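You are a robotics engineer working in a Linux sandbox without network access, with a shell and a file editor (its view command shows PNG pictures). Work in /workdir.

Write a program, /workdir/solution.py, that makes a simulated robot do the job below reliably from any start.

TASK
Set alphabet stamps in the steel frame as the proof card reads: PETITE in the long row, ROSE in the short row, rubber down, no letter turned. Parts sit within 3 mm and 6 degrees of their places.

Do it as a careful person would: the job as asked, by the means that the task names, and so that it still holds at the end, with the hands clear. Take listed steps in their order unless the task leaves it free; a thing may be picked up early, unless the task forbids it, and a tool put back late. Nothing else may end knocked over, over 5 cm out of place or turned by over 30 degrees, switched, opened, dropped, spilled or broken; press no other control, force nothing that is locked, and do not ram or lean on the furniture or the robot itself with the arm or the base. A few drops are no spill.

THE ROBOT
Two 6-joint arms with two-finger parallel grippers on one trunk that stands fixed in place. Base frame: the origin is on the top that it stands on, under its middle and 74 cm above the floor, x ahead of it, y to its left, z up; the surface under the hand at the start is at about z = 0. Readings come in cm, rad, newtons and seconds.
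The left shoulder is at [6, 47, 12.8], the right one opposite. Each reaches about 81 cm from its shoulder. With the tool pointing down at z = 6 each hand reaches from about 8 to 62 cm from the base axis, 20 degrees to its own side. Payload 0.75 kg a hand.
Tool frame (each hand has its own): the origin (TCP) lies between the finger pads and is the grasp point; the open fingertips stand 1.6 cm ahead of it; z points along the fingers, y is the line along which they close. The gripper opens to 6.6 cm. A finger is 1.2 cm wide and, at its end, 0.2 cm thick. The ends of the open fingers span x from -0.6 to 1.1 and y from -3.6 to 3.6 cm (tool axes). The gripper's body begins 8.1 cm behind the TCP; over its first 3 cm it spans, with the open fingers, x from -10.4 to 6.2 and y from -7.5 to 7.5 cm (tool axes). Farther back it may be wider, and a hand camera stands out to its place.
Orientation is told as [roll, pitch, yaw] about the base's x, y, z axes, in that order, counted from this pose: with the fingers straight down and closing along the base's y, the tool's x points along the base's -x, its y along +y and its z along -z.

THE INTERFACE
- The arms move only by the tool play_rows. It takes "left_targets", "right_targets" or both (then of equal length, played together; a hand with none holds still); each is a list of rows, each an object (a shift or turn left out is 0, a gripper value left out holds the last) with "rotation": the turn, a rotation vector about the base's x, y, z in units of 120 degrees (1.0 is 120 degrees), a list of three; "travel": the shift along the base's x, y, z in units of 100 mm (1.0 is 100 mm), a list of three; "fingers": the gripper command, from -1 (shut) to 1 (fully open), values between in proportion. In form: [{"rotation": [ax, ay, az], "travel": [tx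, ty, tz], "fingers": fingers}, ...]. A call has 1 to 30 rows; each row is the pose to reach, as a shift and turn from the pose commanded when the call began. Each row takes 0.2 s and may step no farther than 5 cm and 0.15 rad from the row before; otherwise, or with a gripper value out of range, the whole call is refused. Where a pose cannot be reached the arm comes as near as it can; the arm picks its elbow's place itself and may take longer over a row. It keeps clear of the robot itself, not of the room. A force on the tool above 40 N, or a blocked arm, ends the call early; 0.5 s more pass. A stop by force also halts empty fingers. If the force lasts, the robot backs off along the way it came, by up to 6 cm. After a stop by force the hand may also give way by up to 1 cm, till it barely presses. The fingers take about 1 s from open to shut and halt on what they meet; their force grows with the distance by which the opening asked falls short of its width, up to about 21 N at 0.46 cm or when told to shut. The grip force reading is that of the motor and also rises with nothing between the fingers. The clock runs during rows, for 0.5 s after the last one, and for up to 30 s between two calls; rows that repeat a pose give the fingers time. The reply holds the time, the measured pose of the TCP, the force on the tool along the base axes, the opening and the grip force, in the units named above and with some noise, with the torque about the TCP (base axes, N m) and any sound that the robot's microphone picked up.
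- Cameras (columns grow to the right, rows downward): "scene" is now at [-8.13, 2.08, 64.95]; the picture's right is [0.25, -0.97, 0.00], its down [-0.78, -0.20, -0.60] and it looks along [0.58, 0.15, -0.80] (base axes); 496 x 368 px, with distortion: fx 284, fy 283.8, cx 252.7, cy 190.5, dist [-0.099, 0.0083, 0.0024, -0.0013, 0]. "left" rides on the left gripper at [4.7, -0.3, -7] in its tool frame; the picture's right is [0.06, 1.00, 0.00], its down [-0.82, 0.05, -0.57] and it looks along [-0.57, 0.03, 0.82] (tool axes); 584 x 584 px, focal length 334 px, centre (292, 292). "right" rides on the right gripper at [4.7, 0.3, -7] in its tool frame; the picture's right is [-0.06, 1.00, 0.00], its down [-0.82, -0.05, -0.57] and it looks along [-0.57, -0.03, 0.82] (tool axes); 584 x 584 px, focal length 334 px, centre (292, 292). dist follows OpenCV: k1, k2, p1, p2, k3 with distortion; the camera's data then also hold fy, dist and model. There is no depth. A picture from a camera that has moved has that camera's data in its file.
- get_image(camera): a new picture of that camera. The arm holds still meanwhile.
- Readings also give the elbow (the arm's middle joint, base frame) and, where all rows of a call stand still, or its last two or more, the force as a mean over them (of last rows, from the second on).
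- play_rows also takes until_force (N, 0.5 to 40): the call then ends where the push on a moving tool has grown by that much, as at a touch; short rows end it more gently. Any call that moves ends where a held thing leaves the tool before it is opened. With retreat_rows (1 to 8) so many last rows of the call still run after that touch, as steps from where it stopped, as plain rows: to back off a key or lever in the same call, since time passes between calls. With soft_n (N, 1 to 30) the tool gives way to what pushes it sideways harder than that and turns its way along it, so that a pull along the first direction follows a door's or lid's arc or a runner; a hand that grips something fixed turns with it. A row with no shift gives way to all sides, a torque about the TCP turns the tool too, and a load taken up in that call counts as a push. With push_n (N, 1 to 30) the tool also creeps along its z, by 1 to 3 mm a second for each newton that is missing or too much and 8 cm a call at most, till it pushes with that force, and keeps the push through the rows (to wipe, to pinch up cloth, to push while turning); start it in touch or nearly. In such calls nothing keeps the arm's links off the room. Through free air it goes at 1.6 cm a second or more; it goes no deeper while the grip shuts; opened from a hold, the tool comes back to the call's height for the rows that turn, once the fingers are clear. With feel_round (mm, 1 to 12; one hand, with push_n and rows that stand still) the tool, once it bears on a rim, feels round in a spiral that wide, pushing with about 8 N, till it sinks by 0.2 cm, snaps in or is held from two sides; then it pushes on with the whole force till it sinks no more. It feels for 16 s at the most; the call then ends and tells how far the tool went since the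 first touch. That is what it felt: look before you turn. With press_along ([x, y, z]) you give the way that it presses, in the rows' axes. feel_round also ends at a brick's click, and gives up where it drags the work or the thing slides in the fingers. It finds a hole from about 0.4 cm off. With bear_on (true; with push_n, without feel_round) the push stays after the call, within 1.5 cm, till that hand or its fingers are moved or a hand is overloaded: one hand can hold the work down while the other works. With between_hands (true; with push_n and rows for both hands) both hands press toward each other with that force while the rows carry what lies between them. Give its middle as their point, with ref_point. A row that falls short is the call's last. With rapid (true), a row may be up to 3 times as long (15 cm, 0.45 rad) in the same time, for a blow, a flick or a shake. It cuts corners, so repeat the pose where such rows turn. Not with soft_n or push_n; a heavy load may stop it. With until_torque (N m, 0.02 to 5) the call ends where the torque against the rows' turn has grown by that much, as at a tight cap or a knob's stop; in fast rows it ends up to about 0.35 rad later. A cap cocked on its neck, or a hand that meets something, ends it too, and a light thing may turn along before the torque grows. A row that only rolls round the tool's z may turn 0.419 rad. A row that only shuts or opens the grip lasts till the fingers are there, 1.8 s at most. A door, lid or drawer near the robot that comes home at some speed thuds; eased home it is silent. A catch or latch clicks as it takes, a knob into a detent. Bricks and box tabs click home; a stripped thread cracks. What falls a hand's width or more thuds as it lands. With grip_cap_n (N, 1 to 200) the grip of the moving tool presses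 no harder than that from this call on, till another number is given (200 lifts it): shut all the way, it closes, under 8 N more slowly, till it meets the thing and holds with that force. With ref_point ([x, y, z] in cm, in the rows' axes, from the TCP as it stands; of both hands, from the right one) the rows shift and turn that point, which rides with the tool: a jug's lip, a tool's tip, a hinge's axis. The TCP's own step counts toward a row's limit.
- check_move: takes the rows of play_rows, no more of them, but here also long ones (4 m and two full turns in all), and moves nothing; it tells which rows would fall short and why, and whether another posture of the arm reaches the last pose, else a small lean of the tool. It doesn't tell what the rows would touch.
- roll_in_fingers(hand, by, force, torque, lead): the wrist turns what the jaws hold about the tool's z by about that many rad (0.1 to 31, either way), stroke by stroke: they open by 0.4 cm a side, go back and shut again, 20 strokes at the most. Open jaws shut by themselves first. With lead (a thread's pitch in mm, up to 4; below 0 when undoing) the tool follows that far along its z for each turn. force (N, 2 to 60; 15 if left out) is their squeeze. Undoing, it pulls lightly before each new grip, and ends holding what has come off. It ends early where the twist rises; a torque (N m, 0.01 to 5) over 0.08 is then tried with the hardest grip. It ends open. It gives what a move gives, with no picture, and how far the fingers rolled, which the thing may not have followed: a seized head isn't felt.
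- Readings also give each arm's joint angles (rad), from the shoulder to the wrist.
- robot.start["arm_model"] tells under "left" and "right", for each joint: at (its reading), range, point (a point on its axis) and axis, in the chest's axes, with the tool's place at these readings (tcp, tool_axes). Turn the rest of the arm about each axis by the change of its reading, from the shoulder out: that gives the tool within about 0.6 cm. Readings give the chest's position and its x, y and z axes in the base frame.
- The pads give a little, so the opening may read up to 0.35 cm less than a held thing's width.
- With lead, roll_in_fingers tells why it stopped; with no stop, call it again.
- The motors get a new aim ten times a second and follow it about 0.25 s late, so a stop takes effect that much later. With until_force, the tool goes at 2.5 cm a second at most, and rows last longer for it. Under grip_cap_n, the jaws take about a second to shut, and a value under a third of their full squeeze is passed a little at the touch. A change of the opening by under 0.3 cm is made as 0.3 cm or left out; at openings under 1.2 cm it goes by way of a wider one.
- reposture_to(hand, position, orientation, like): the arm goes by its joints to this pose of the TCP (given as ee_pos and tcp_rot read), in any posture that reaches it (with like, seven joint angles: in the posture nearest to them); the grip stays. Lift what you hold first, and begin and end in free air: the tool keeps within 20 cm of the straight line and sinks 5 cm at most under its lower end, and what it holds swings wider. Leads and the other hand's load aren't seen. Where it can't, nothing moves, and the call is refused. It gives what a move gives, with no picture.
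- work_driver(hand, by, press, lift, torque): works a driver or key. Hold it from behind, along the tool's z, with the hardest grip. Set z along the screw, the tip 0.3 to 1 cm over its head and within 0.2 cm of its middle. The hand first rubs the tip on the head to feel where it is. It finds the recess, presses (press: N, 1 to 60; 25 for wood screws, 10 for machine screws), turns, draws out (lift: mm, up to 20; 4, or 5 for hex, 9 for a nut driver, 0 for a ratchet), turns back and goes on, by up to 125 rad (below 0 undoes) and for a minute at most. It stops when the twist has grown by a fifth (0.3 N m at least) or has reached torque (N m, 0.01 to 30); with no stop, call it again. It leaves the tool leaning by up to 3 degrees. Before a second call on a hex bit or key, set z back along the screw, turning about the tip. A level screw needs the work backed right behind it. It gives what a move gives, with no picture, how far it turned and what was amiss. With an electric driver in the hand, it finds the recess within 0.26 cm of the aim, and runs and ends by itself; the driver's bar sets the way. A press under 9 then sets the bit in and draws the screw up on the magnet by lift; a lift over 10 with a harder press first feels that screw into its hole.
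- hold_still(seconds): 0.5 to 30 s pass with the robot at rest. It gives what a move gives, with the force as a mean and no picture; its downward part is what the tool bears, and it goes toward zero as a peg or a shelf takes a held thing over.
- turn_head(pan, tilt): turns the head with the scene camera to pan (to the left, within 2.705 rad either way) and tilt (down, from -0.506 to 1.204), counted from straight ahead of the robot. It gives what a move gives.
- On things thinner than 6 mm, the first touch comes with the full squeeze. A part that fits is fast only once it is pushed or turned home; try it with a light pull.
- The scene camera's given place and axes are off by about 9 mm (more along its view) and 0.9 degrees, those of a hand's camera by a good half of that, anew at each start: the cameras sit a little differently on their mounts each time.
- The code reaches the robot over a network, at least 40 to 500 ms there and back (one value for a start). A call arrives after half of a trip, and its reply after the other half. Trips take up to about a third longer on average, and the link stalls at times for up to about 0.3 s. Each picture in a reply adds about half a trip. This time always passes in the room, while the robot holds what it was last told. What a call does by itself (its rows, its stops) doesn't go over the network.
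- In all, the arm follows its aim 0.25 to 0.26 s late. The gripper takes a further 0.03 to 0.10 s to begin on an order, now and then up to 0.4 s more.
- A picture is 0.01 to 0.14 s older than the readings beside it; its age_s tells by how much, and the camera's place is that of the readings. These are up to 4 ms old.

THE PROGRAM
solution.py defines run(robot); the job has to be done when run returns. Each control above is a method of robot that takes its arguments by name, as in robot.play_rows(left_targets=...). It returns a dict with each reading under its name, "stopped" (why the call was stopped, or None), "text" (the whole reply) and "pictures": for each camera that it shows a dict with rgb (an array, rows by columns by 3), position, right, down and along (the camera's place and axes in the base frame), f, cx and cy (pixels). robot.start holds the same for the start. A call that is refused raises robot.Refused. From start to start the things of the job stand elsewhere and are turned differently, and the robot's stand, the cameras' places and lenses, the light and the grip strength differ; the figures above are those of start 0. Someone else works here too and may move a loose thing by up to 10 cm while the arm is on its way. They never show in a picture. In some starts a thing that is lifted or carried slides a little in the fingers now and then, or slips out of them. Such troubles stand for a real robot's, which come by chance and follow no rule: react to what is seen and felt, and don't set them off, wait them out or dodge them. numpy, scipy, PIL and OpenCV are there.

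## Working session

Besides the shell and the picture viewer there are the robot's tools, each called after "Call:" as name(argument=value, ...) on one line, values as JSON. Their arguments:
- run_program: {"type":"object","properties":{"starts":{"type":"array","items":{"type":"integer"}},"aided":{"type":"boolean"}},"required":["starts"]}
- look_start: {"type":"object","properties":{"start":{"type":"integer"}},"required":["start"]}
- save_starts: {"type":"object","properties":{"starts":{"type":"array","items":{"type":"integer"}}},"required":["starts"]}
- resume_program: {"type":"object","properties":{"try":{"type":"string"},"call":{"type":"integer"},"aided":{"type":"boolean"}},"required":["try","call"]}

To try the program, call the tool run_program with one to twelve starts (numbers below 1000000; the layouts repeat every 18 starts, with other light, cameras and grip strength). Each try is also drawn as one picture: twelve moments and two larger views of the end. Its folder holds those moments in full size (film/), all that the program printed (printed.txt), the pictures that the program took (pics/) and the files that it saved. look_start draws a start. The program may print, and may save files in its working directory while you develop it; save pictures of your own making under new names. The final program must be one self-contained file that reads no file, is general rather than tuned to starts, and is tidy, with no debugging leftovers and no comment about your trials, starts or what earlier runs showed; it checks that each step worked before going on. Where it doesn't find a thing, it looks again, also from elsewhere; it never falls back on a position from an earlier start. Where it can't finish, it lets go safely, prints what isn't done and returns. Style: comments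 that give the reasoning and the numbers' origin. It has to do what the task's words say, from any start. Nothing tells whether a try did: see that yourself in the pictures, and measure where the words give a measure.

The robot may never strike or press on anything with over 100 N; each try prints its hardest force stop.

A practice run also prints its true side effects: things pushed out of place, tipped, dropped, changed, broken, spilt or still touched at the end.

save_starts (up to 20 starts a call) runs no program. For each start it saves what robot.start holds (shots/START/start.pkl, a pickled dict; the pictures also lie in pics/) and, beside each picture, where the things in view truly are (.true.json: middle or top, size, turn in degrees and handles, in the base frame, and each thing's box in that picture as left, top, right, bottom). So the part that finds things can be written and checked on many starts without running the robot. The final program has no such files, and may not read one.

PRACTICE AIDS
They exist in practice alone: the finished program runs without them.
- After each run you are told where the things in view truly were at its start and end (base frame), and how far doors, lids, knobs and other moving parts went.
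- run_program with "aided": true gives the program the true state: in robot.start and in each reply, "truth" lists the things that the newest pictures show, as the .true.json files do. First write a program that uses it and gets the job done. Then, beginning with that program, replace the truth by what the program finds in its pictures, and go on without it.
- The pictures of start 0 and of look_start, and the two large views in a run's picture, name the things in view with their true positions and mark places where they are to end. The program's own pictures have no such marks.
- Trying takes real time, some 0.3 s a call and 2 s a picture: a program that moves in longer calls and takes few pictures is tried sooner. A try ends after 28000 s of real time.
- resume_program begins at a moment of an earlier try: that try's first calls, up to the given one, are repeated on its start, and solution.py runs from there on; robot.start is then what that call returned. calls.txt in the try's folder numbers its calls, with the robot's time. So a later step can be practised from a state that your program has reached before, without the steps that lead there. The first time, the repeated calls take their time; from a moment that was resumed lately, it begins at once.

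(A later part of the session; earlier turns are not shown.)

```bash
cd /workdir && ls && wc -l src/*.py && cat build.py
```

```text
build.py
collect.py
data.py
ef.py
fits.pkl
glyphs.txt
kin.py
letters.pkl
m.py
mont.py
pics
poses.pkl
runs
shots
sol.py
solution.py
src
start0
t1.py
t10.py
t11.py
t2.py
t3.py
t4.py
t5.py
t6.py
t7.py
t8.py
t9.py
tab.py
v
   21 src/10_head.py
   81 src/20_things.py
  107 src/30_poses.py
  239 src/40_edges.py
  127 src/50_detect.py
  167 src/60_arm.py
  742 total
import glob,sys
s=''.join(open(f).read() for f in sorted(glob.glob('/workdir/src/*.py'))).rstrip()+'\n'
open('/workdir/sol.py','w').write(s)
if len(sys.argv)>1:
    for f in sys.argv[1:]:
        if f!='final': s+='\n\n'+open(f).read()
    open('/workdir/solution.py','w').write(s)
```

```bash
cd /workdir && cat src/10_head.py src/20_things.py src/30_poses.py src/40_edges.py
```

```text
"""Set the alphabet stamps in the steel frame: PETITE in the long row, ROSE in the short one.

1. The scene camera finds the frame, the proof card, the craft board and the free table.
2. Each hand camera looks at the frame and sweeps its side of the table.  That reads the
   letters and also calibrates the arm, whose readings are several degrees off.
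3. Stamp by stamp, a grasp is planned that keeps the gripper clear of everything else.  A stamp
   that lies on its side, is hemmed in, or is out of reach of the arm that serves its pocket is
   first set down on a free spot and grasped anew.
4. The hand camera sees the held stamp and the frame in one picture and guides it in.
5. Every step is checked by eye, and the whole setting is read once more at the end.

Lengths are in cm and angles in rad.  Poses are 4 x 4 matrices in the base frame.
"""

from collections import namedtuple
from functools import lru_cache
from itertools import product

import cv2
import numpy as np

# ---------------------------------------------------------------------------------------------
# The things of the job.  Their sizes are measured from hand-camera pictures.
# ---------------------------------------------------------------------------------------------

# Stamp axes: origin in the middle, z toward the lettered end, x and y to the letter's right and top.
STAMP_HALF = np.array([1.1, 1.1, 2.3])
RUBBER_THICKNESS = 0.3

# Frame axes: origin under the plate's middle, x along the reading direction, y from the label
# toward the long row.  A stamp whose letter is not turned has the axes of the frame.
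ROWS = (("PETITE", 3.5), ("ROSE", -2.3))  # the word and the y of its row
PITCH = 2.6
POCKET_HALF = 1.12
RIM_HALF = (1.72, 1.62)  # from an end pocket's middle to the outside of the wall
PLATE_HALF = (9.96, 6.37)
LABEL = (-5.015, 5.015, -5.925, -4.5)  # x from, x to, y from, y to
FLOOR_Z, LEDGE_Z, RIM_Z = 0.8, 2.3, 2.4  # the pocket's mouth is a ledge just below the rim

Pocket = namedtuple("Pocket", "letter x y")
POCKETS = [Pocket(letter, (k - (len(word) - 1) / 2) * PITCH, y)
           for word, y in ROWS for k, letter in enumerate(word)]

BOARD_HALF = np.array([37.0, 14.5])
BOARD_Z = 0.6

# The proof card leans back on a low stand.  Its axes lie like the frame's.
CARD_CORNERS = np.array([[-11, -3.33, 0.96], [11, -3.33, 0.96], [11, 2.79, 12.45], [-11, 2.79, 12.45]])

# Outlines of the letters on the stamps' tops, in 0.1 mm; "/" begins a hole.  B, C, F, L and Q
# are not needed, but have to be told from their look-alikes.
GLYPHS = {
    "B": "-65,71 -67,68 -65,64 -51,62 -49,60 -48,56 -48,-55 -51,-59 -65,-61 -66,-64 -66,-67 "
         "-60,-69 20,-68 39,-64 51,-58 57,-53 63,-44 66,-32 65,-20 59,-8 51,-1 36,3 33,6 34,9 "
         "47,17 53,28 55,42 52,52 49,58 43,63 35,66 15,70 / -15,0 11,0 23,-5 29,-11 32,-25 "
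         "31,-41 29,-47 22,-55 9,-58 -13,-57 -15,-56 -17,-50 -17,-7 / -14,60 8,59 14,57 19,51 "
         "22,42 21,27 18,18 13,13 4,10 -10,10 -16,13 -17,55",
    "C": "-42,53 -53,41 -58,30 -61,18 -62,6 -61,-15 -59,-24 -52,-38 -46,-46 -38,-53 -25,-60 "
         "-1,-65 11,-65 35,-62 53,-57 54,-53 55,-28 53,-25 48,-25 46,-27 43,-47 33,-52 21,-55 "
         "5,-55 -10,-50 -20,-43 -27,-30 -32,-5 -31,15 -28,28 -23,42 -14,51 -7,55 7,58 19,58 "
         "30,55 41,50 43,46 45,32 50,31 53,34 51,60 21,67 -4,67 -20,64 -33,59",
    "E": "-66,70 -67,67 -65,64 -54,63 -49,59 -49,-56 -51,-59 -65,-61 -67,-64 -67,-67 -61,-68 "
         "56,-67 58,-63 59,-33 56,-30 51,-31 47,-51 42,-57 -14,-58 -18,-55 -18,-6 -17,-3 17,-2 "
         "21,-5 24,-18 29,-19 32,-15 32,15 30,23 26,24 23,23 21,10 18,8 -13,8 -17,10 -17,59 "
         "-14,61 36,59 39,57 42,38 48,36 51,38 50,69 47,71",
    "F": "-65,76 -67,72 -66,69 -50,66 -46,62 -47,-62 -49,-65 -64,-68 -65,-73 -60,-76 12,-75 "
         "14,-70 12,-68 -9,-65 -12,-62 -12,-14 -11,-11 -7,-10 24,-10 27,-14 29,-29 32,-31 37,-30 "
         "39,-27 39,19 37,21 29,19 27,5 24,2 -6,1 -10,2 -12,5 -12,61 -10,64 -7,65 44,63 47,61 "
         "49,38 52,36 56,35 60,39 59,75 56,77",
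    "I": "-35,77 -37,75 -35,69 -21,67 -18,63 -18,-56 -19,-62 -36,-66 -37,-71 -33,-73 33,-73 "
         "35,-70 34,-66 19,-63 16,-60 16,49 17,66 33,69 35,71 35,75 29,77",
    "L": "-66,72 -68,69 -66,65 -52,63 -49,59 -49,-55 -53,-59 -66,-61 -68,-63 -67,-66 57,-67 "
         "59,-63 62,-30 59,-25 55,-25 52,-27 45,-53 43,-55 -14,-57 -17,-54 -17,61 -12,64 2,65 "
         "5,67 4,71 1,72",
    "O": "-29,58 -40,53 -49,45 -59,28 -62,1 -60,-18 -55,-33 -49,-41 -38,-51 -17,-59 -2,-60 "
         "16,-59 36,-51 50,-37 55,-28 59,-14 60,0 59,17 53,37 47,45 39,52 19,60 -7,62 / -7,55 "
         "8,54 16,51 23,45 29,35 33,13 33,-12 29,-32 25,-41 18,-47 12,-51 3,-53 -6,-53 -14,-51 "
         "-25,-43 -33,-26 -35,-13 -35,11 -31,36 -22,49",
    "P": "-64,77 -67,74 -66,70 -50,67 -47,64 -47,10 -47,-60 -51,-65 -63,-67 -65,-69 -64,-72 "
         "-60,-75 10,-75 13,-71 11,-67 -7,-65 -12,-61 -13,-19 -8,-15 18,-15 35,-11 45,-7 52,0 "
         "61,14 63,25 63,38 59,55 46,67 34,72 9,77 / -7,66 6,65 19,61 25,52 28,42 28,25 25,9 "
         "18,1 3,-4 -8,-4 -11,-3 -13,0 -13,59 -11,64",
    "Q": "-45,63 -53,54 -59,43 -62,27 -63,17 -60,-8 -56,-19 -49,-30 -41,-37 -30,-42 -2,-48 "
         "14,-65 25,-72 32,-75 45,-75 60,-72 62,-69 61,-65 52,-64 44,-61 36,-54 29,-45 30,-41 "
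         "42,-34 49,-27 55,-16 58,-6 60,7 60,25 57,40 51,54 42,63 34,68 19,74 11,75 -19,75 "
         "-33,71 / -8,67 3,68 13,65 23,57 29,46 32,24 31,-5 27,-22 21,-31 16,-35 1,-40 -14,-37 "
         "-25,-28 -31,-18 -34,-3 -34,27 -30,48 -22,61",
    "R": "-67,64 -66,59 -55,57 -51,50 -52,-47 -55,-53 -66,-55 -66,-60 -64,-61 -11,-61 -8,-59 "
         "-10,-55 -21,-52 -24,-47 -23,-10 -21,-7 -8,-7 -3,-12 26,-56 29,-60 67,-60 68,-58 67,-55 "
         "57,-53 51,-48 23,-9 24,-4 38,6 45,18 47,28 46,37 43,47 38,52 23,61 3,65 -65,65 / "
         "-20,56 4,55 12,51 17,45 19,31 18,20 15,11 9,5 -4,2 -18,2 -23,4 -23,51",
    "S": "40,73 7,77 -16,76 -32,71 -44,60 -49,51 -51,34 -49,21 -43,11 -33,1 -25,-3 8,-15 20,-21 "
         "27,-29 29,-39 25,-52 17,-60 6,-63 -16,-63 -29,-58 -37,-52 -39,-47 -42,-30 -44,-27 "
         "-49,-27 -52,-32 -52,-63 -49,-68 -16,-74 11,-74 23,-71 32,-66 44,-56 50,-42 51,-30 "
         "51,-16 46,-5 38,5 25,13 -17,29 -25,36 -28,46 -25,56 -19,63 -4,67 9,66 25,61 29,55 "
         "32,40 36,38 40,38 42,42 42,70",
    "T": "-66,71 -68,67 -68,36 -66,33 -61,33 -59,36 -57,55 -55,59 -19,61 -17,59 -16,-55 -20,-59 "
         "-38,-61 -39,-66 -35,-68 34,-68 37,-67 37,-64 35,-61 19,-59 15,-55 15,57 19,61 54,59 "
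         "56,55 58,36 60,33 65,33 67,38 66,70 63,71",
}


# ---------------------------------------------------------------------------------------------
# Poses and boxes
# ---------------------------------------------------------------------------------------------

def pose_of(rotation=None, position=(0, 0, 0)):
    pose = np.eye(4)
    if rotation is not None:
        pose[:3, :3] = rotation
    pose[:3, 3] = position
    return pose


def shift(x=0.0, y=0.0, z=0.0):
    return pose_of(position=(x, y, z))


def turn_x(angle):
    c, s = np.cos(angle), np.sin(angle)
    return np.array([[1, 0, 0, 0], [0, c, -s, 0], [0, s, c, 0], [0, 0, 0, 1.0]])


def turn_y(angle):
    c, s = np.cos(angle), np.sin(angle)
    return np.array([[c, 0, s, 0], [0, 1, 0, 0], [-s, 0, c, 0], [0, 0, 0, 1.0]])


def turn_z(angle):
    c, s = np.cos(angle), np.sin(angle)
    return np.array([[c, -s, 0, 0], [s, c, 0, 0], [0, 0, 1, 0], [0, 0, 0, 1.0]])


def rotation_of(vector):
    return cv2.Rodrigues(np.array(vector, float))[0]


def vector_of(rotation):
    """Rotation vector; worked out directly for small turns, which OpenCV rounds to zero."""
    if np.trace(rotation[:3, :3]) > 2.9999:
        return (rotation - rotation.T)[[2, 0, 1], [1, 2, 0]] / 2
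    return cv2.Rodrigues(np.ascontiguousarray(rotation[:3, :3]))[0].ravel()


def inverse(pose):
    return pose_of(pose[:3, :3].T, -pose[:3, 3] @ pose[:3, :3])


def carry(pose, points):
    return np.asarray(points) @ pose[:3, :3].T + pose[:3, 3]


def nudged(pose, step, pivot=None):
    """The pose turned about the pivot by step[:3], then shifted by step[3:] (base axes)."""
    pivot = pose[:3, 3] if pivot is None else pivot
    rotation = rotation_of(step[:3])
    return pose_of(rotation, pivot - rotation @ pivot + step[3:]) @ pose


def step_between(start, end):
    """The step for which nudged(start, step) is end."""
    return np.r_[vector_of(end[:3, :3] @ start[:3, :3].T), end[:3, 3] - start[:3, 3]]


def apart(a, b):
    return np.linalg.norm(a[:2, 3] - b[:2, 3])


def yaw_of(pose):
    return np.arctan2(pose[1, 0], pose[0, 0])


def wrapped(angle):
    return (angle + np.pi) % (2 * np.pi) - np.pi


def unit(vectors):
    return vectors / (np.linalg.norm(vectors, axis=-1, keepdims=True) + 1e-12)


def grid(xs, ys, z=0.0):
    """Points of a level plane, indexed [y, x]."""
    x, y = np.meshgrid(xs, ys)
    return np.stack([x, y, np.full(x.shape, z)], -1)


Box = namedtuple("Box", "pose half")


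def frame_boxes(frame):
    boxes = [Box(frame @ shift(z=FLOOR_Z / 2), np.array([*PLATE_HALF, FLOOR_Z / 2]))]
    for word, y in ROWS:
        half = np.array([(len(word) - 1) / 2 * PITCH + RIM_HALF[0], RIM_HALF[1], RIM_Z / 2])
        boxes.append(Box(frame @ shift(0, y, RIM_Z / 2), half))
    return boxes


def card_boxes(card):
    rise = CARD_CORNERS[2] - CARD_CORNERS[1]
    sheet = card @ shift(*CARD_CORNERS.mean(0)) @ turn_x(np.arctan2(rise[2], rise[1]))
    return [Box(sheet @ shift(z=-0.2), np.array([11.0, np.linalg.norm(rise) / 2, 0.3])),
            Box(card @ shift(z=0.8), np.array([9.0, 3.9, 0.8]))]


def seat(frame, pocket):
    """The pose of a stamp that is properly set in this pocket."""
    return frame @ shift(pocket.x, pocket.y, FLOOR_Z + STAMP_HALF[2])


# ---------------------------------------------------------------------------------------------
# Pictures, and fitting a model's edges to them
# ---------------------------------------------------------------------------------------------

def camera_pose(picture):
    u, _, v = np.linalg.svd(np.stack([picture[axis] for axis in ("right", "down", "along")], 1))
    return pose_of(u @ v, picture["position"])


def lookup(image, pixels, interpolation=cv2.INTER_LINEAR):
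    """Values of an image at an array of (column, row) positions."""
    shape = pixels.shape[:-1]
    table = pixels.astype(np.float32).reshape(shape[0], -1, 2)
    values = cv2.remap(image, table, None, interpolation, borderMode=cv2.BORDER_REPLICATE)
    return values.reshape(shape + image.shape[2:])


class View:
    """A pinhole picture with the best known pose of its camera."""

    def __init__(self, rgb, focal, centre, pose):
        smooth = cv2.GaussianBlur(rgb.astype(np.float32), (0, 0), 0.7)  # calms the grain
        red, green, blue = cv2.split(smooth)
        greyness = -1.5 * (cv2.absdiff(green, red) + cv2.absdiff(green, blue))
        self.image = cv2.merge([red, green, blue, greyness])
        self.focal = focal
        self.centre = np.array(centre) - 0.5  # array indices count from the first pixel's middle
        self.pose = pose
        self.blind = np.ones(rgb.shape[:2], np.uint8)  # the border, and later the fingers
        self.blind[4:-4, 4:-4] = 0

    def local(self, points):
        return (points - self.pose[:3, 3]) @ self.pose[:3, :3]

    def project(self, points):
        local = self.local(points)
        return local[..., :2] / np.maximum(local[..., 2:], 0.05) * self.focal + self.centre

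    def cast(self, pixels, z):
        """Where the rays through these pixels meet the level plane at height z."""
        flat = (np.asarray(pixels) - self.centre) / self.focal
        rays = np.concatenate([flat, np.ones_like(flat[..., :1])], -1) @ self.pose[:3, :3].T
        return self.pose[:3, 3] + rays * (z - self.pose[2, 3]) / np.minimum(rays[..., 2:], -1e-3)

    def colours(self, points):
        return lookup(self.image, self.project(points))[..., :3]

    def sees(self, points, boxes=()):
        """Which points are in the picture and hidden by neither the fingers nor the boxes."""
        seen = lookup(self.blind, self.project(points), cv2.INTER_NEAREST) == 0
        seen &= self.local(points)[..., 2] > 2
        for box in boxes:
            back = inverse(box.pose)
            eye = carry(back, self.pose[:3, 3])
            rays = carry(back, points) - eye + 1e-9
            low, high = (-box.half - eye) / rays, (box.half - eye) / rays
            enter, leave = np.minimum(low, high).max(-1), np.maximum(low, high).min(-1)
            seen &= (enter > leave) | (enter > 0.98) | (leave < 0)  # 0.98: not its own surface
        return seen


# What an edge looks like: any change of colour, or brighter or greyer on its left as seen.
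ANY, BRIGHTER, GREYER = range(3)
EDGE_CONTRAST = 7  # grey levels over two pixels; well above the smoothed grain

Edges = namedtuple("Edges", "points tangents kinds")
Fit = namedtuple("Fit", "pose share count information")


def line_edges(corners, spacing, kind, closed=False):
    """Points along a chain of straight edges."""
    corners = np.array(corners, float)
    if closed:
        corners = np.vstack([corners, corners[:1]])
    parts = []
    for start, end in zip(corners[:-1], corners[1:]):
        count = int(round(np.linalg.norm(end - start) / spacing))
        along = (np.arange(count)[:, None] + 0.5) / max(count, 1)
        parts.append(Edges(start + along * (end - start), np.tile(unit(end - start), (count, 1)),
                           np.full(count, kind)))
    return joined(parts)


def joined(parts):
    return Edges(*(np.concatenate(field) for field in zip(*parts)))


def chosen(edges, mask):
    return Edges(*(field[mask] for field in edges))


def rectangle(x0, x1, y0, y1, z):
    return [(x0, y0, z), (x1, y0, z), (x1, y1, z), (x0, y1, z)]


def edge_responses(view, pose, edges, pivot, reach):
    """Contrast across each edge point, in half-pixel steps out to `reach` pixels on both sides,
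    and how many pixels the point moves that way for a step of the pose."""
    points = carry(pose, edges.points)
    pixels = view.project(points)
    along = unit(view.project(points + 0.02 * edges.tangents @ pose[:3, :3].T) - pixels)
    across = np.stack([along[:, 1], -along[:, 0]], 1)
    probes = pixels[:, None] + np.arange(-reach - 1, reach + 1.01, 0.5)[:, None] * across[:, None]
    profile = sum(lookup(view.image, probes + k * along[:, None]) for k in (-1.5, 0, 1.5)) / 3
    change = profile[:, 4:] - profile[:, :-4]
    contrast = np.choose(edges.kinds[:, None], [np.linalg.norm(change[..., :3], axis=2) * 0.8,
                                                change[..., :3].mean(2), change[..., 3]])
    local = view.local(points)
    pull = np.c_[across, -(across * local[:, :2]).sum(1) / local[:, 2]] * view.focal / local[:, 2:]
    pull = pull @ view.pose[:3, :3].T
    return contrast, np.c_[np.cross(points - pivot, pull), pull]


def search_edges(view, pose, edges, spread, pivot, seed=0):
    """Coarse alignment.  Poses are drawn around the guess, and the draw narrows around those
    that put the most edge points on contrast, so that single false edges cannot trap it."""
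    random = np.random.default_rng(seed)
    for scale in (1.0, 0.35):
        visible = chosen(edges, view.sees(carry(pose, edges.points)))
        if len(visible.points) < 12:
            break
        visible = chosen(visible, slice(None, None, 1 + len(visible.points) // 200))
        sigma = scale * np.array(spread)
        slopes = edge_responses(view, pose, visible, pivot, 1)[1]
        reach = int(np.clip(2.5 * np.median(np.linalg.norm(slopes * sigma, axis=1)), 5, 50))
        contrast = edge_responses(view, pose, visible, pivot, reach)[0]
        contrast = np.clip(contrast / (3.5 * EDGE_CONTRAST), 0, 1).astype(np.float32)
        mean, covariance = np.zeros(6), np.diag(sigma ** 2)
        for k in range(7):
            smooth = cv2.GaussianBlur(contrast, (0, 1), max(1.5, reach / 4 * 0.72 ** k))
            steps = random.multivariate_normal(mean, covariance, 1500 if k == 0 else 600)
            columns = np.clip(2 * (steps @ slopes.T + reach) + 0.5, 0, 4 * reach).astype(int)
            best = steps[np.argsort(-smooth[np.arange(len(smooth)), columns].sum(1))[:20]]
            mean, covariance = best.mean(0), 1.5 * np.cov(best.T)
        pose = nudged(pose, mean, pivot)
    return pose


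def fit_edges(view, guess, edges, spread, pivot=None, boxes=(), start=None, reaches=(5, 3.5, 2.5)):
    """Least-squares pose from the nearest edges.  `spread` is how far the guess may be off (turns
    about the pivot, then shifts); `share` tells how much of the visible model was confirmed."""
    pivot = guess[:3, 3] if pivot is None else pivot
    pose = guess if start is None else start
    edges = chosen(edges, view.sees(carry(pose, edges.points), boxes))
    if len(edges.points) < 12:
        return Fit(guess, 0.0, 0, np.zeros((6, 6)))
    prior = np.diag(np.array(spread, float) ** -2)
    rows = np.arange(len(edges.points))
    for reach in reaches:
        contrast, slopes = edge_responses(view, pose, edges, pivot, reach)
        offsets = np.arange(-reach + 0.5, reach - 0.49, 0.5)
        middle = contrast[:, 1:-1]
        peaks = middle * ((middle >= contrast[:, 2:]) & (middle > contrast[:, :-2]))
        best = np.argmax(peaks * np.exp(-(offsets / reach) ** 2), 1)
        before, at, after = (contrast[rows, best + k] for k in range(3))
        found = offsets[best] + 0.25 * (before - after) / np.minimum(before - 2 * at + after, -1e-3)
        usable = peaks[rows, best] > EDGE_CONTRAST
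        moved = pose @ inverse(guess)
        drift = np.r_[vector_of(moved), carry(moved, pivot) - pivot]
        step = np.zeros(6)
        for width in (0.5, 0.3, 0.2, 0.2):  # outliers are weighted down ever harder
            # The factor 4 stands for half a pixel of error in each edge point.
            weights = 4 * usable / (1 + ((found - slopes @ step) / (width * reach)) ** 2)
            information = slopes.T @ (slopes * weights[:, None])
            step = np.linalg.solve(information + prior, slopes.T @ (weights * found) - prior @ drift)
        pose = nudged(pose, step, pivot)
    confirmed = usable & (np.abs(found - slopes @ step) < 1.2)
    return Fit(pose, confirmed.mean(), int(confirmed.sum()), information)


def locate(view, guess, edges, spread, pivot=None, boxes=(), good=0.8, tries=3):
    """Fit from the guess; while that is not convincing, search more widely."""
    pivot = guess[:3, 3] if pivot is None else pivot
    best = fit_edges(view, guess, edges, spread, pivot, boxes)
    for seed in range(tries):
        if best.share >= good:
            break
        unhidden = chosen(edges, view.sees(carry(guess, edges.points), boxes)) if boxes else edges
        if len(unhidden.points) < 12:
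            break
        start = search_edges(view, guess, unhidden, spread, pivot, seed)
        best = max(best, fit_edges(view, guess, edges, spread, pivot, boxes, start),
                   key=lambda fit: fit.share)
    return best


@lru_cache(None)
def frame_markings():
    """The label and the steel rims, which are brighter than what lies around them."""
    parts = [line_edges(rectangle(*LABEL, FLOOR_Z), 0.45, BRIGHTER, True)]
    for word, y in ROWS:
        x = (len(word) - 1) / 2 * PITCH + RIM_HALF[0]
        outside = rectangle(-x, x, y - RIM_HALF[1], y + RIM_HALF[1], RIM_Z)
        parts.append(line_edges(outside, 0.4, BRIGHTER, True))
    for _, x, y in POCKETS:
        mouth = rectangle(x - POCKET_HALF, x + POCKET_HALF, y - POCKET_HALF, y + POCKET_HALF, LEDGE_Z)
        parts.append(line_edges(mouth[::-1], 0.55, BRIGHTER, True))
    return joined(parts)


def frame_edges(view, frame):
    x, y = PLATE_HALF
    plate = line_edges(rectangle(-x, x, -y, y, FLOOR_Z - 0.04), 0.6, GREYER, True)
    # On sides that face the camera the grey ends at the plate's foot, not at its top.
    eye = carry(inverse(frame), view.pose[:3, 3])
    plate.points[np.cross(plate.tangents, eye - plate.points)[:, 2] < 0, 2] = 0.03
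    return joined([plate, frame_markings()])


@lru_cache(None)
def glyph_outlines(letter):
    return [np.array([point.split(",") for point in loop.split()], float) / 100
            for loop in GLYPHS[letter].split("/")]


@lru_cache(None)
def block_edges(facing, letter):
    """Edges of a stamp's wooden block.  `facing` tells for each axis which face (-1, 0 for
    none, or 1) is turned to the camera."""
    low, high = -STAMP_HALF + [0, 0, RUBBER_THICKNESS], STAMP_HALF
    parts = []
    for axis, signs in product(range(3), product((-1, 1), repeat=2)):
        others = [k for k in range(3) if k != axis]
        if any(facing[k] == sign for k, sign in zip(others, signs)):
            ends = np.array([low + 0.15, high - 0.15])
            for k, sign in zip(others, signs):
                ends[:, k] = high[k] - 0.01 if sign > 0 else low[k] + 0.01  # edges are eased
            parts.append(line_edges(ends, 0.25 if axis == 2 else 0.17, ANY))
    if letter and facing[2] > 0:
        for loop in glyph_outlines(letter):
            parts.append(line_edges(np.c_[loop, np.full(len(loop), high[2])][::-1], 0.25, BRIGHTER, True))
    return joined(parts)


def stamp_edges(view, pose, letter=None):
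    eye = carry(inverse(pose), view.pose[:3, 3])
    return block_edges(tuple((np.sign(eye) * (np.abs(eye) > STAMP_HALF)).astype(int)), letter)
```

```bash
cd /workdir && cat src/50_detect.py src/60_arm.py
```

```text
# ---------------------------------------------------------------------------------------------
# Finding stamps in a hand camera's picture
# ---------------------------------------------------------------------------------------------

Sighting = namedtuple("Sighting", "letter fit detail")  # detail: pixels per cm across the face
PLAN_SCALE = 12  # pixels per cm in a top view; what the camera resolves from the sweep's height
FACE = np.linspace(-0.98, 0.98, 40)  # samples across a stamp's top, just inside its edges


def normalised(patches):
    """Rows scaled so that their dot products are correlation coefficients."""
    return unit(patches - patches.mean(-1, keepdims=True)).astype(np.float32)


def glyph_image(letter, blur):
    """Bright face with the dark letter; 0.2 mm pixels, rows along y, the middle at (75, 75)."""
    fine = np.full((755, 755), 255, np.uint8)
    cv2.fillPoly(fine, [np.rint(loop * 250 + 377).astype(np.int32) for loop in glyph_outlines(letter)], 0)
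    image = cv2.resize(fine, (151, 151), interpolation=cv2.INTER_AREA).astype(np.float32)
    return cv2.GaussianBlur(image, (0, 0), blur * 50)


def glyph_bank(points, turns, blur):
    """Every letter at every turn, sampled at these points: the (letter, turn) pairs and the rows."""
    names, rows = [], []
    for letter in GLYPHS:
        image = glyph_image(letter, blur)
        for turn in turns:
            names.append((letter, turn))
            rows.append(lookup(image, carry(turn_z(-turn), points)[..., :2] * 50 + 75).ravel())
    return names, normalised(np.array(rows))


@lru_cache(None)
def turned_glyphs():
    """For the first match: the disc inside a face, at turns 6 degrees apart."""
    steps = np.arange(-PLAN_SCALE, PLAN_SCALE + 1) / PLAN_SCALE
    points = grid(steps, steps)
    disc = np.linalg.norm(points, axis=2) <= 1.0
    return (disc, *glyph_bank(points[disc], np.radians(np.arange(0, 360, 6)), 0.08))


@lru_cache(None)
def square_glyphs(blur):
    return glyph_bank(grid(FACE, FACE), np.arange(4) * np.pi / 2, blur)


def face_detail(view, pose):
    top = carry(pose, [0, 0, STAMP_HALF[2]])
    return view.focal / view.local(top)[2] * (unit(view.pose[:3, 3] - top) @ pose[:3, 2])


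def read_letter(view, pose):
    """Letter on the face of a stamp whose edges are known, its quarter turn, and the correlation."""
    face = view.colours(carry(pose, grid(FACE, FACE, STAMP_HALF[2]))).mean(2)
    face /= cv2.blur(cv2.morphologyEx(face, cv2.MORPH_CLOSE, np.ones((15, 15))), (9, 9)) + 1  # shadows
    names, bank = square_glyphs(round(float(np.clip(1 / max(face_detail(view, pose), 1), 0.03, 0.12)), 2))
    scores = bank @ normalised(face.ravel())
    return (*names[np.argmax(scores)], scores.max())


def is_wood(colours):
    red, green, blue = np.moveaxis(colours, -1, 0)
    return (red > 0.97 * green) & (red < 1.5 * green) & (green > 1.04 * blue) & (red > 35)


def is_rubber(colours):
    red, green, blue = np.moveaxis(colours, -1, 0)
    return (red > 1.5 * green + 4) & (red - green > 2.0 * (green - blue))


def letter_guesses(view):
    """Places, turns and letters of dark marks on wood, from a top view at the stamps' height."""
    height = BOARD_Z + 2 * STAMP_HALF[2]
    reach = 1.5 * (view.pose[2, 3] - height)  # farther out the faces are seen too obliquely
    if reach < 4:
        return
    corner = np.r_[view.pose[:2, 3] - reach, height]
    size = int(2 * reach * PLAN_SCALE)
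    lens = np.array([[view.focal, 0, view.centre[0]], [0, view.focal, view.centre[1]], [0, 0, 1]])
    warp = lens @ np.c_[view.pose[:2, :3].T / PLAN_SCALE, view.local(corner)]
    plan = cv2.warpPerspective(view.image[..., :3].astype(np.uint8), warp, (size, size),
                               flags=cv2.INTER_LINEAR | cv2.WARP_INVERSE_MAP)
    blind = cv2.warpPerspective(view.blind, warp, (size, size), borderValue=1,
                                flags=cv2.INTER_NEAREST | cv2.WARP_INVERSE_MAP)
    ground = cv2.morphologyEx(plan, cv2.MORPH_CLOSE, np.ones((9, 9)))[::2, ::2]  # wipes out strokes
    ink = (plan[::2, ::2, 0] < 0.72 * ground[..., 0]) & (blind[::2, ::2] == 0)
    ink[ink] = is_wood(ground[ink])
    density = cv2.GaussianBlur(ink.astype(np.float32), (0, 0), 0.5 * PLAN_SCALE / 2)
    peaks = (density == cv2.dilate(density, np.ones((9, 9)))) & (density > 0.1)
    disc, names, bank = turned_glyphs()
    slack = 5  # pixels between the middle of the ink and that of the face
    for row, column in 2 * np.argwhere(peaks):
        side = len(disc) + 2 * slack
        patch = cv2.getRectSubPix(plan, (side, side), (float(column), float(row))).mean(2)
        windows = np.lib.stride_tricks.sliding_window_view(patch, disc.shape)[:, :, disc]
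        scores = normalised(windows) @ bank.T
        down, right, best = np.unravel_index(np.argmax(scores), scores.shape)
        if scores.max() > 0.7:
            x, y = corner[:2] + np.array([column + right - slack, row + down - slack]) / PLAN_SCALE
            letter, turn = names[best]
            yield letter, shift(x, y, height - STAMP_HALF[2]) @ turn_z(turn)


def upright_stamps(view, surface_at):
    """Stamps that stand with a readable letter up; surface_at(x, y) tells what they stand on."""
    sightings = []
    for letter, pose in letter_guesses(view):
        middle = view.project(carry(pose, [0, 0, STAMP_HALF[2]]))
        top = view.cast(middle, surface_at(*pose[:2, 3]) + 2 * STAMP_HALF[2])
        pose[:3, 3] = top - [0, 0, STAMP_HALF[2]]
        if not view.sees(carry(pose, rectangle(-0.8, 0.8, -0.8, 0.8, STAMP_HALF[2]))).all():
            continue
        spread = [0.01, 0.01, 0.1, 0.5, 0.5, 0.5]
        fit = fit_edges(view, pose, stamp_edges(view, pose, letter), spread, reaches=(4, 3, 2))
        read, turn, score = read_letter(view, fit.pose)
        if (read, turn) != (letter, 0):
            pose = fit.pose @ turn_z(turn)
            fit = fit_edges(view, pose, stamp_edges(view, pose, read), spread, reaches=(3, 2))
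            letter, turn, score = read_letter(view, fit.pose)
        # The print on the label and the card matches some letters, too, but has no block round it.
        if score > 0.85 and fit.share > 0.6 and all(apart(fit.pose, s.fit.pose) > 1 for s in sightings):
            fit = fit._replace(pose=fit.pose @ turn_z(turn))
            sightings.append(Sighting(letter, fit, face_detail(view, fit.pose)))
    return sightings


# ---------------------------------------------------------------------------------------------
# The arms: kinematics and calibration
# ---------------------------------------------------------------------------------------------

# From the robot's arm model.  Joints: waist, shoulder, elbow, forearm roll, wrist, tool roll.
SHOULDERS = {"left": np.array([6.0, 47.0, 12.8]), "right": np.array([6.0, -47.0, 12.8])}
UPPER_ARM, FOREARM, HAND = (5.955, 0.0, 30.0), 30.0, 19.97
# The joints' ranges, less a margin for sag.  The elbow and the wrist also stay well bent,
# since near straight a small move of the tool takes a large one of the joints.
JOINT_LOW = np.array([-2.0, -1.5, 0.55, -2.2, 0.25, -3.0])
JOINT_HIGH = np.array([2.0, 1.19, 3.05, 2.2, 2.15, 3.0])
TOOL_DOWN = turn_y(np.pi)

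# The hand cameras in the tool frame, as the robot's readings place them.
CAMERA_MOUNTS = {"left": pose_of(rotation_of([-0.490, -0.462, 1.460]), [4.717, -0.284, -7.0]),
                 "right": pose_of(rotation_of([-0.469, -0.498, 1.575]), [4.715, 0.283, -7.074])}

FULL_GAP = 6.6
PINCH = np.array([0.35, 0.0, 1.6])  # between the fingertips, which is where they bear
# Corners of one finger in the tool frame, y counted outward from its pad, as the cameras show it.
FINGER_HULL = np.array([[0.91, 0, 1.6], [-0.19, 0, 1.6], [0.85, 0.2, 1.6], [-0.19, 0.2, 1.6],
                        [1.6, 2.1, -2.0], [2.8, 0.55, -4.0], [2.8, 2.7, -4.0], [-2.8, 0.6, -4.6],
                        [-2.8, 2.7, -4.6], [2.5, 0.6, -6.0], [2.5, 2.7, -6.0], [-2.3, 0.6, -7.3],
                        [2.0, 0.6, -7.3], [2.0, 2.7, -7.3]])
FINGER_OUTLINE = (([1.39, 1.57, -1.5], [0.78, 0.18, 1.6], 0.2), ([0.91, 0, 1.6], [-0.19, -0.01, 1.6], 0.1),
                  ([-0.19, -0.01, 1.6], [-2.3, 0.58, -4.1], 0.25))  # from, to, spacing


def finger_points(points, gap, side):
    return (np.array(points) + [0, gap / 2, 0]) * [1, side, 1]


def forward(joints):
    """Tool pose relative to the shoulder."""
    waist, shoulder, elbow, roll, wrist, spin = joints
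    return (turn_z(waist) @ turn_y(shoulder) @ shift(*UPPER_ARM) @ turn_y(elbow) @ shift(z=FOREARM)
            @ turn_z(roll) @ turn_y(wrist) @ turn_z(spin) @ shift(z=HAND))


def backward(tool):
    """Joints (elbow up) for a tool pose relative to the shoulder; stretched if out of reach."""
    x, y, z = tool[:3, 3] - HAND * tool[:3, 2]
    upper, kink = np.hypot(UPPER_ARM[0], UPPER_ARM[2]), np.arctan2(UPPER_ARM[0], UPPER_ARM[2])
    cosine = (x * x + y * y + z * z - upper ** 2 - FOREARM ** 2) / (2 * upper * FOREARM)
    bend = np.arccos(min(1.0, max(-1.0, cosine)))
    lean = np.arctan2(np.hypot(x, y), z) - np.arctan2(FOREARM * np.sin(bend), upper + FOREARM * np.cos(bend))
    waist = np.arctan2(y, x)
    rest = (turn_z(waist) @ turn_y(lean + bend)).T @ tool
    return np.array([waist, lean - kink, bend + kink, np.arctan2(rest[1, 2], rest[0, 2]),
                     np.arccos(min(1.0, rest[2, 2])), np.arctan2(rest[2, 1], -rest[2, 0])])


class ArmModel:
    """Where an arm's tool and camera truly are for given joint readings."""

    # Likely size of each error: six joint zeros, the stand's two tilts and three shifts, and what
    # is left of the camera's mounting (two tilts, three shifts) once it has seen the fingers.
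    ERROR_SIZES = np.array([0.03, 0.015, 0.02, 0.06, 0.04, 0.06, 0.007, 0.007, 0.4, 0.4, 0.3,
                            0.005, 0.005, 0.1, 0.1, 0.1])

    def __init__(self, name):
        self.name = name
        self.shoulder = SHOULDERS[name]
        self.mount = CAMERA_MOUNTS[name]
        self.set_errors(np.zeros(len(self.ERROR_SIZES)))

    def set_errors(self, errors):
        self.errors = errors
        self.stand = pose_of(rotation_of([*errors[6:8], 0]), self.shoulder + errors[8:11])
        self.flange = pose_of(rotation_of([*errors[11:13], 0]), errors[13:16])

    def tool_at(self, joints):
        return self.stand @ forward(joints + self.errors[:6]) @ self.flange

    def joints_for(self, tool):
        return backward(inverse(self.stand) @ tool @ inverse(self.flange)) - self.errors[:6]

    def reaches(self, tool, margin=0.0):
        joints = self.joints_for(tool)
        margins = margin * np.array([1, 0.2, 0.2, 1, 1, 1])  # corrections are mostly turns
        return bool(np.all(joints > JOINT_LOW + margins) and np.all(joints < JOINT_HIGH - margins))

    def joints_of_picture(self, picture):
        """The camera's pose is the steadiest of the readings, so the joints are taken from it."""
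        return backward(shift(*-self.shoulder) @ camera_pose(picture) @ inverse(CAMERA_MOUNTS[self.name]))

    def error_slopes(self, joints, point):
        """Step of a point that rides with the camera, for a unit change of each error."""
        links = (None, None, UPPER_ARM, (0, 0, FOREARM), None, None)
        pose, hinges = self.stand, []
        for angle, axis, link in zip(joints + self.errors[:6], (2, 1, 1, 2, 1, 2), links):
            pose = pose @ shift(*link) if link else pose
            hinges.append((pose[:3, axis], pose[:3, 3]))
            pose = pose @ (turn_z if axis == 2 else turn_y)(angle)
        columns = [np.r_[axis, np.cross(axis, point - origin)] for axis, origin in hinges]
        for part in (self.stand, pose @ shift(z=HAND)):
            columns += [np.r_[part[:3, k], np.cross(part[:3, k], point - part[:3, 3])] for k in range(2)]
            columns += [np.r_[0, 0, 0, part[:3, k]] for k in range(3)]
        return np.array(columns).T

    def view(self, picture, gap):
        tool = self.tool_at(self.joints_of_picture(picture))
        view = View(picture["rgb"], picture["f"], (picture["cx"], picture["cy"]), tool @ self.mount)
        for side in (-1, 1):
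            corners = view.project(carry(tool, finger_points(FINGER_HULL, gap, side)))
            hull = cv2.convexHull(np.rint(corners).astype(np.int32))
            cv2.fillConvexPoly(view.blind, hull, 1)
            cv2.polylines(view.blind, [hull], True, 1, 7)
        return view

    def calibrate_mount(self, pictures):
        """Place the camera by the open fingers.  In the mean of several pictures they alone are sharp."""
        first = pictures[0]
        mean = np.mean([picture["rgb"] for picture in pictures], 0)
        view = View(mean, first["f"], (first["cx"], first["cy"]), CAMERA_MOUNTS[self.name])
        edges = joined([line_edges(finger_points([start, end], FULL_GAP, side)[::-side], spacing, BRIGHTER)
                        for side in (-1, 1) for start, end, spacing in FINGER_OUTLINE])
        fit = locate(view, np.eye(4), edges, [0.008] * 3 + [0.5] * 3, view.pose[:3, 3], good=0.9, tries=8)
        self.mount = inverse(fit.pose) @ view.pose
        return fit.share > 0.7


class Calibration:
    """Adjusts both arms' errors, and the places of the frame and the stamps that they saw, until
    all pictures agree with one another and everything stands level at its known height."""

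    MODEL_NOISE = np.diag(np.array([0.002] * 3 + [0.03] * 3) ** 2)  # what the arm model leaves over

    def __init__(self, models):
        self.models = models
        self.marks = []  # poses
        self.height_known = []
        self.sightings = []

    def add_mark(self, pose, height=None):
        self.marks.append(shift(*pose[:2, 3], pose[2, 3] if height is None else height) @ turn_z(yaw_of(pose)))
        self.height_known.append(height is not None)
        return len(self.marks) - 1

    def add_sighting(self, model, picture, view, mark, fit):
        weight = np.linalg.inv(np.linalg.inv(fit.information + 1e-3 * np.eye(6)) + self.MODEL_NOISE)
        self.sightings.append((model, model.joints_of_picture(picture), mark, inverse(view.pose) @ fit.pose, weight))

    def solve(self, rounds=3):
        size = len(ArmModel.ERROR_SIZES)
        first_mark = size * len(self.models)
        for k in range(rounds):
            stiffness = np.concatenate([ArmModel.ERROR_SIZES ** -2] * len(self.models)
                                       + [[0.01, 0.01, 0.01, 1e8 if known else 0.01] for known in self.height_known])
            normal, pull = np.diag(stiffness), np.zeros(len(stiffness))
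            pull[:first_mark] = -stiffness[:first_mark] * np.concatenate([m.errors for m in self.models])
            for model, joints, mark, in_camera, weight in self.sightings:
                seen = model.tool_at(joints) @ model.mount @ in_camera
                miss = step_between(seen, self.marks[mark])
                slopes = np.c_[model.error_slopes(joints, seen[:3, 3]), -np.eye(6)[:, 2:]]
                where = np.r_[size * self.models.index(model) + np.arange(size), first_mark + 4 * mark + np.arange(4)]
                if k > 0:  # by now only a false sighting is far off
                    weight = weight / (1 + miss @ weight @ miss / 20)
                normal[np.ix_(where, where)] += slopes.T @ weight @ slopes
                pull[where] += slopes.T @ weight @ miss
            step = np.linalg.solve(normal, pull)
            for model, change in zip(self.models, step[:first_mark].reshape(-1, size)):
                model.set_errors(model.errors + change)
            for mark, change in enumerate(step[first_mark:].reshape(-1, 4)):
                self.marks[mark] = nudged(self.marks[mark], np.r_[0, 0, change])
```

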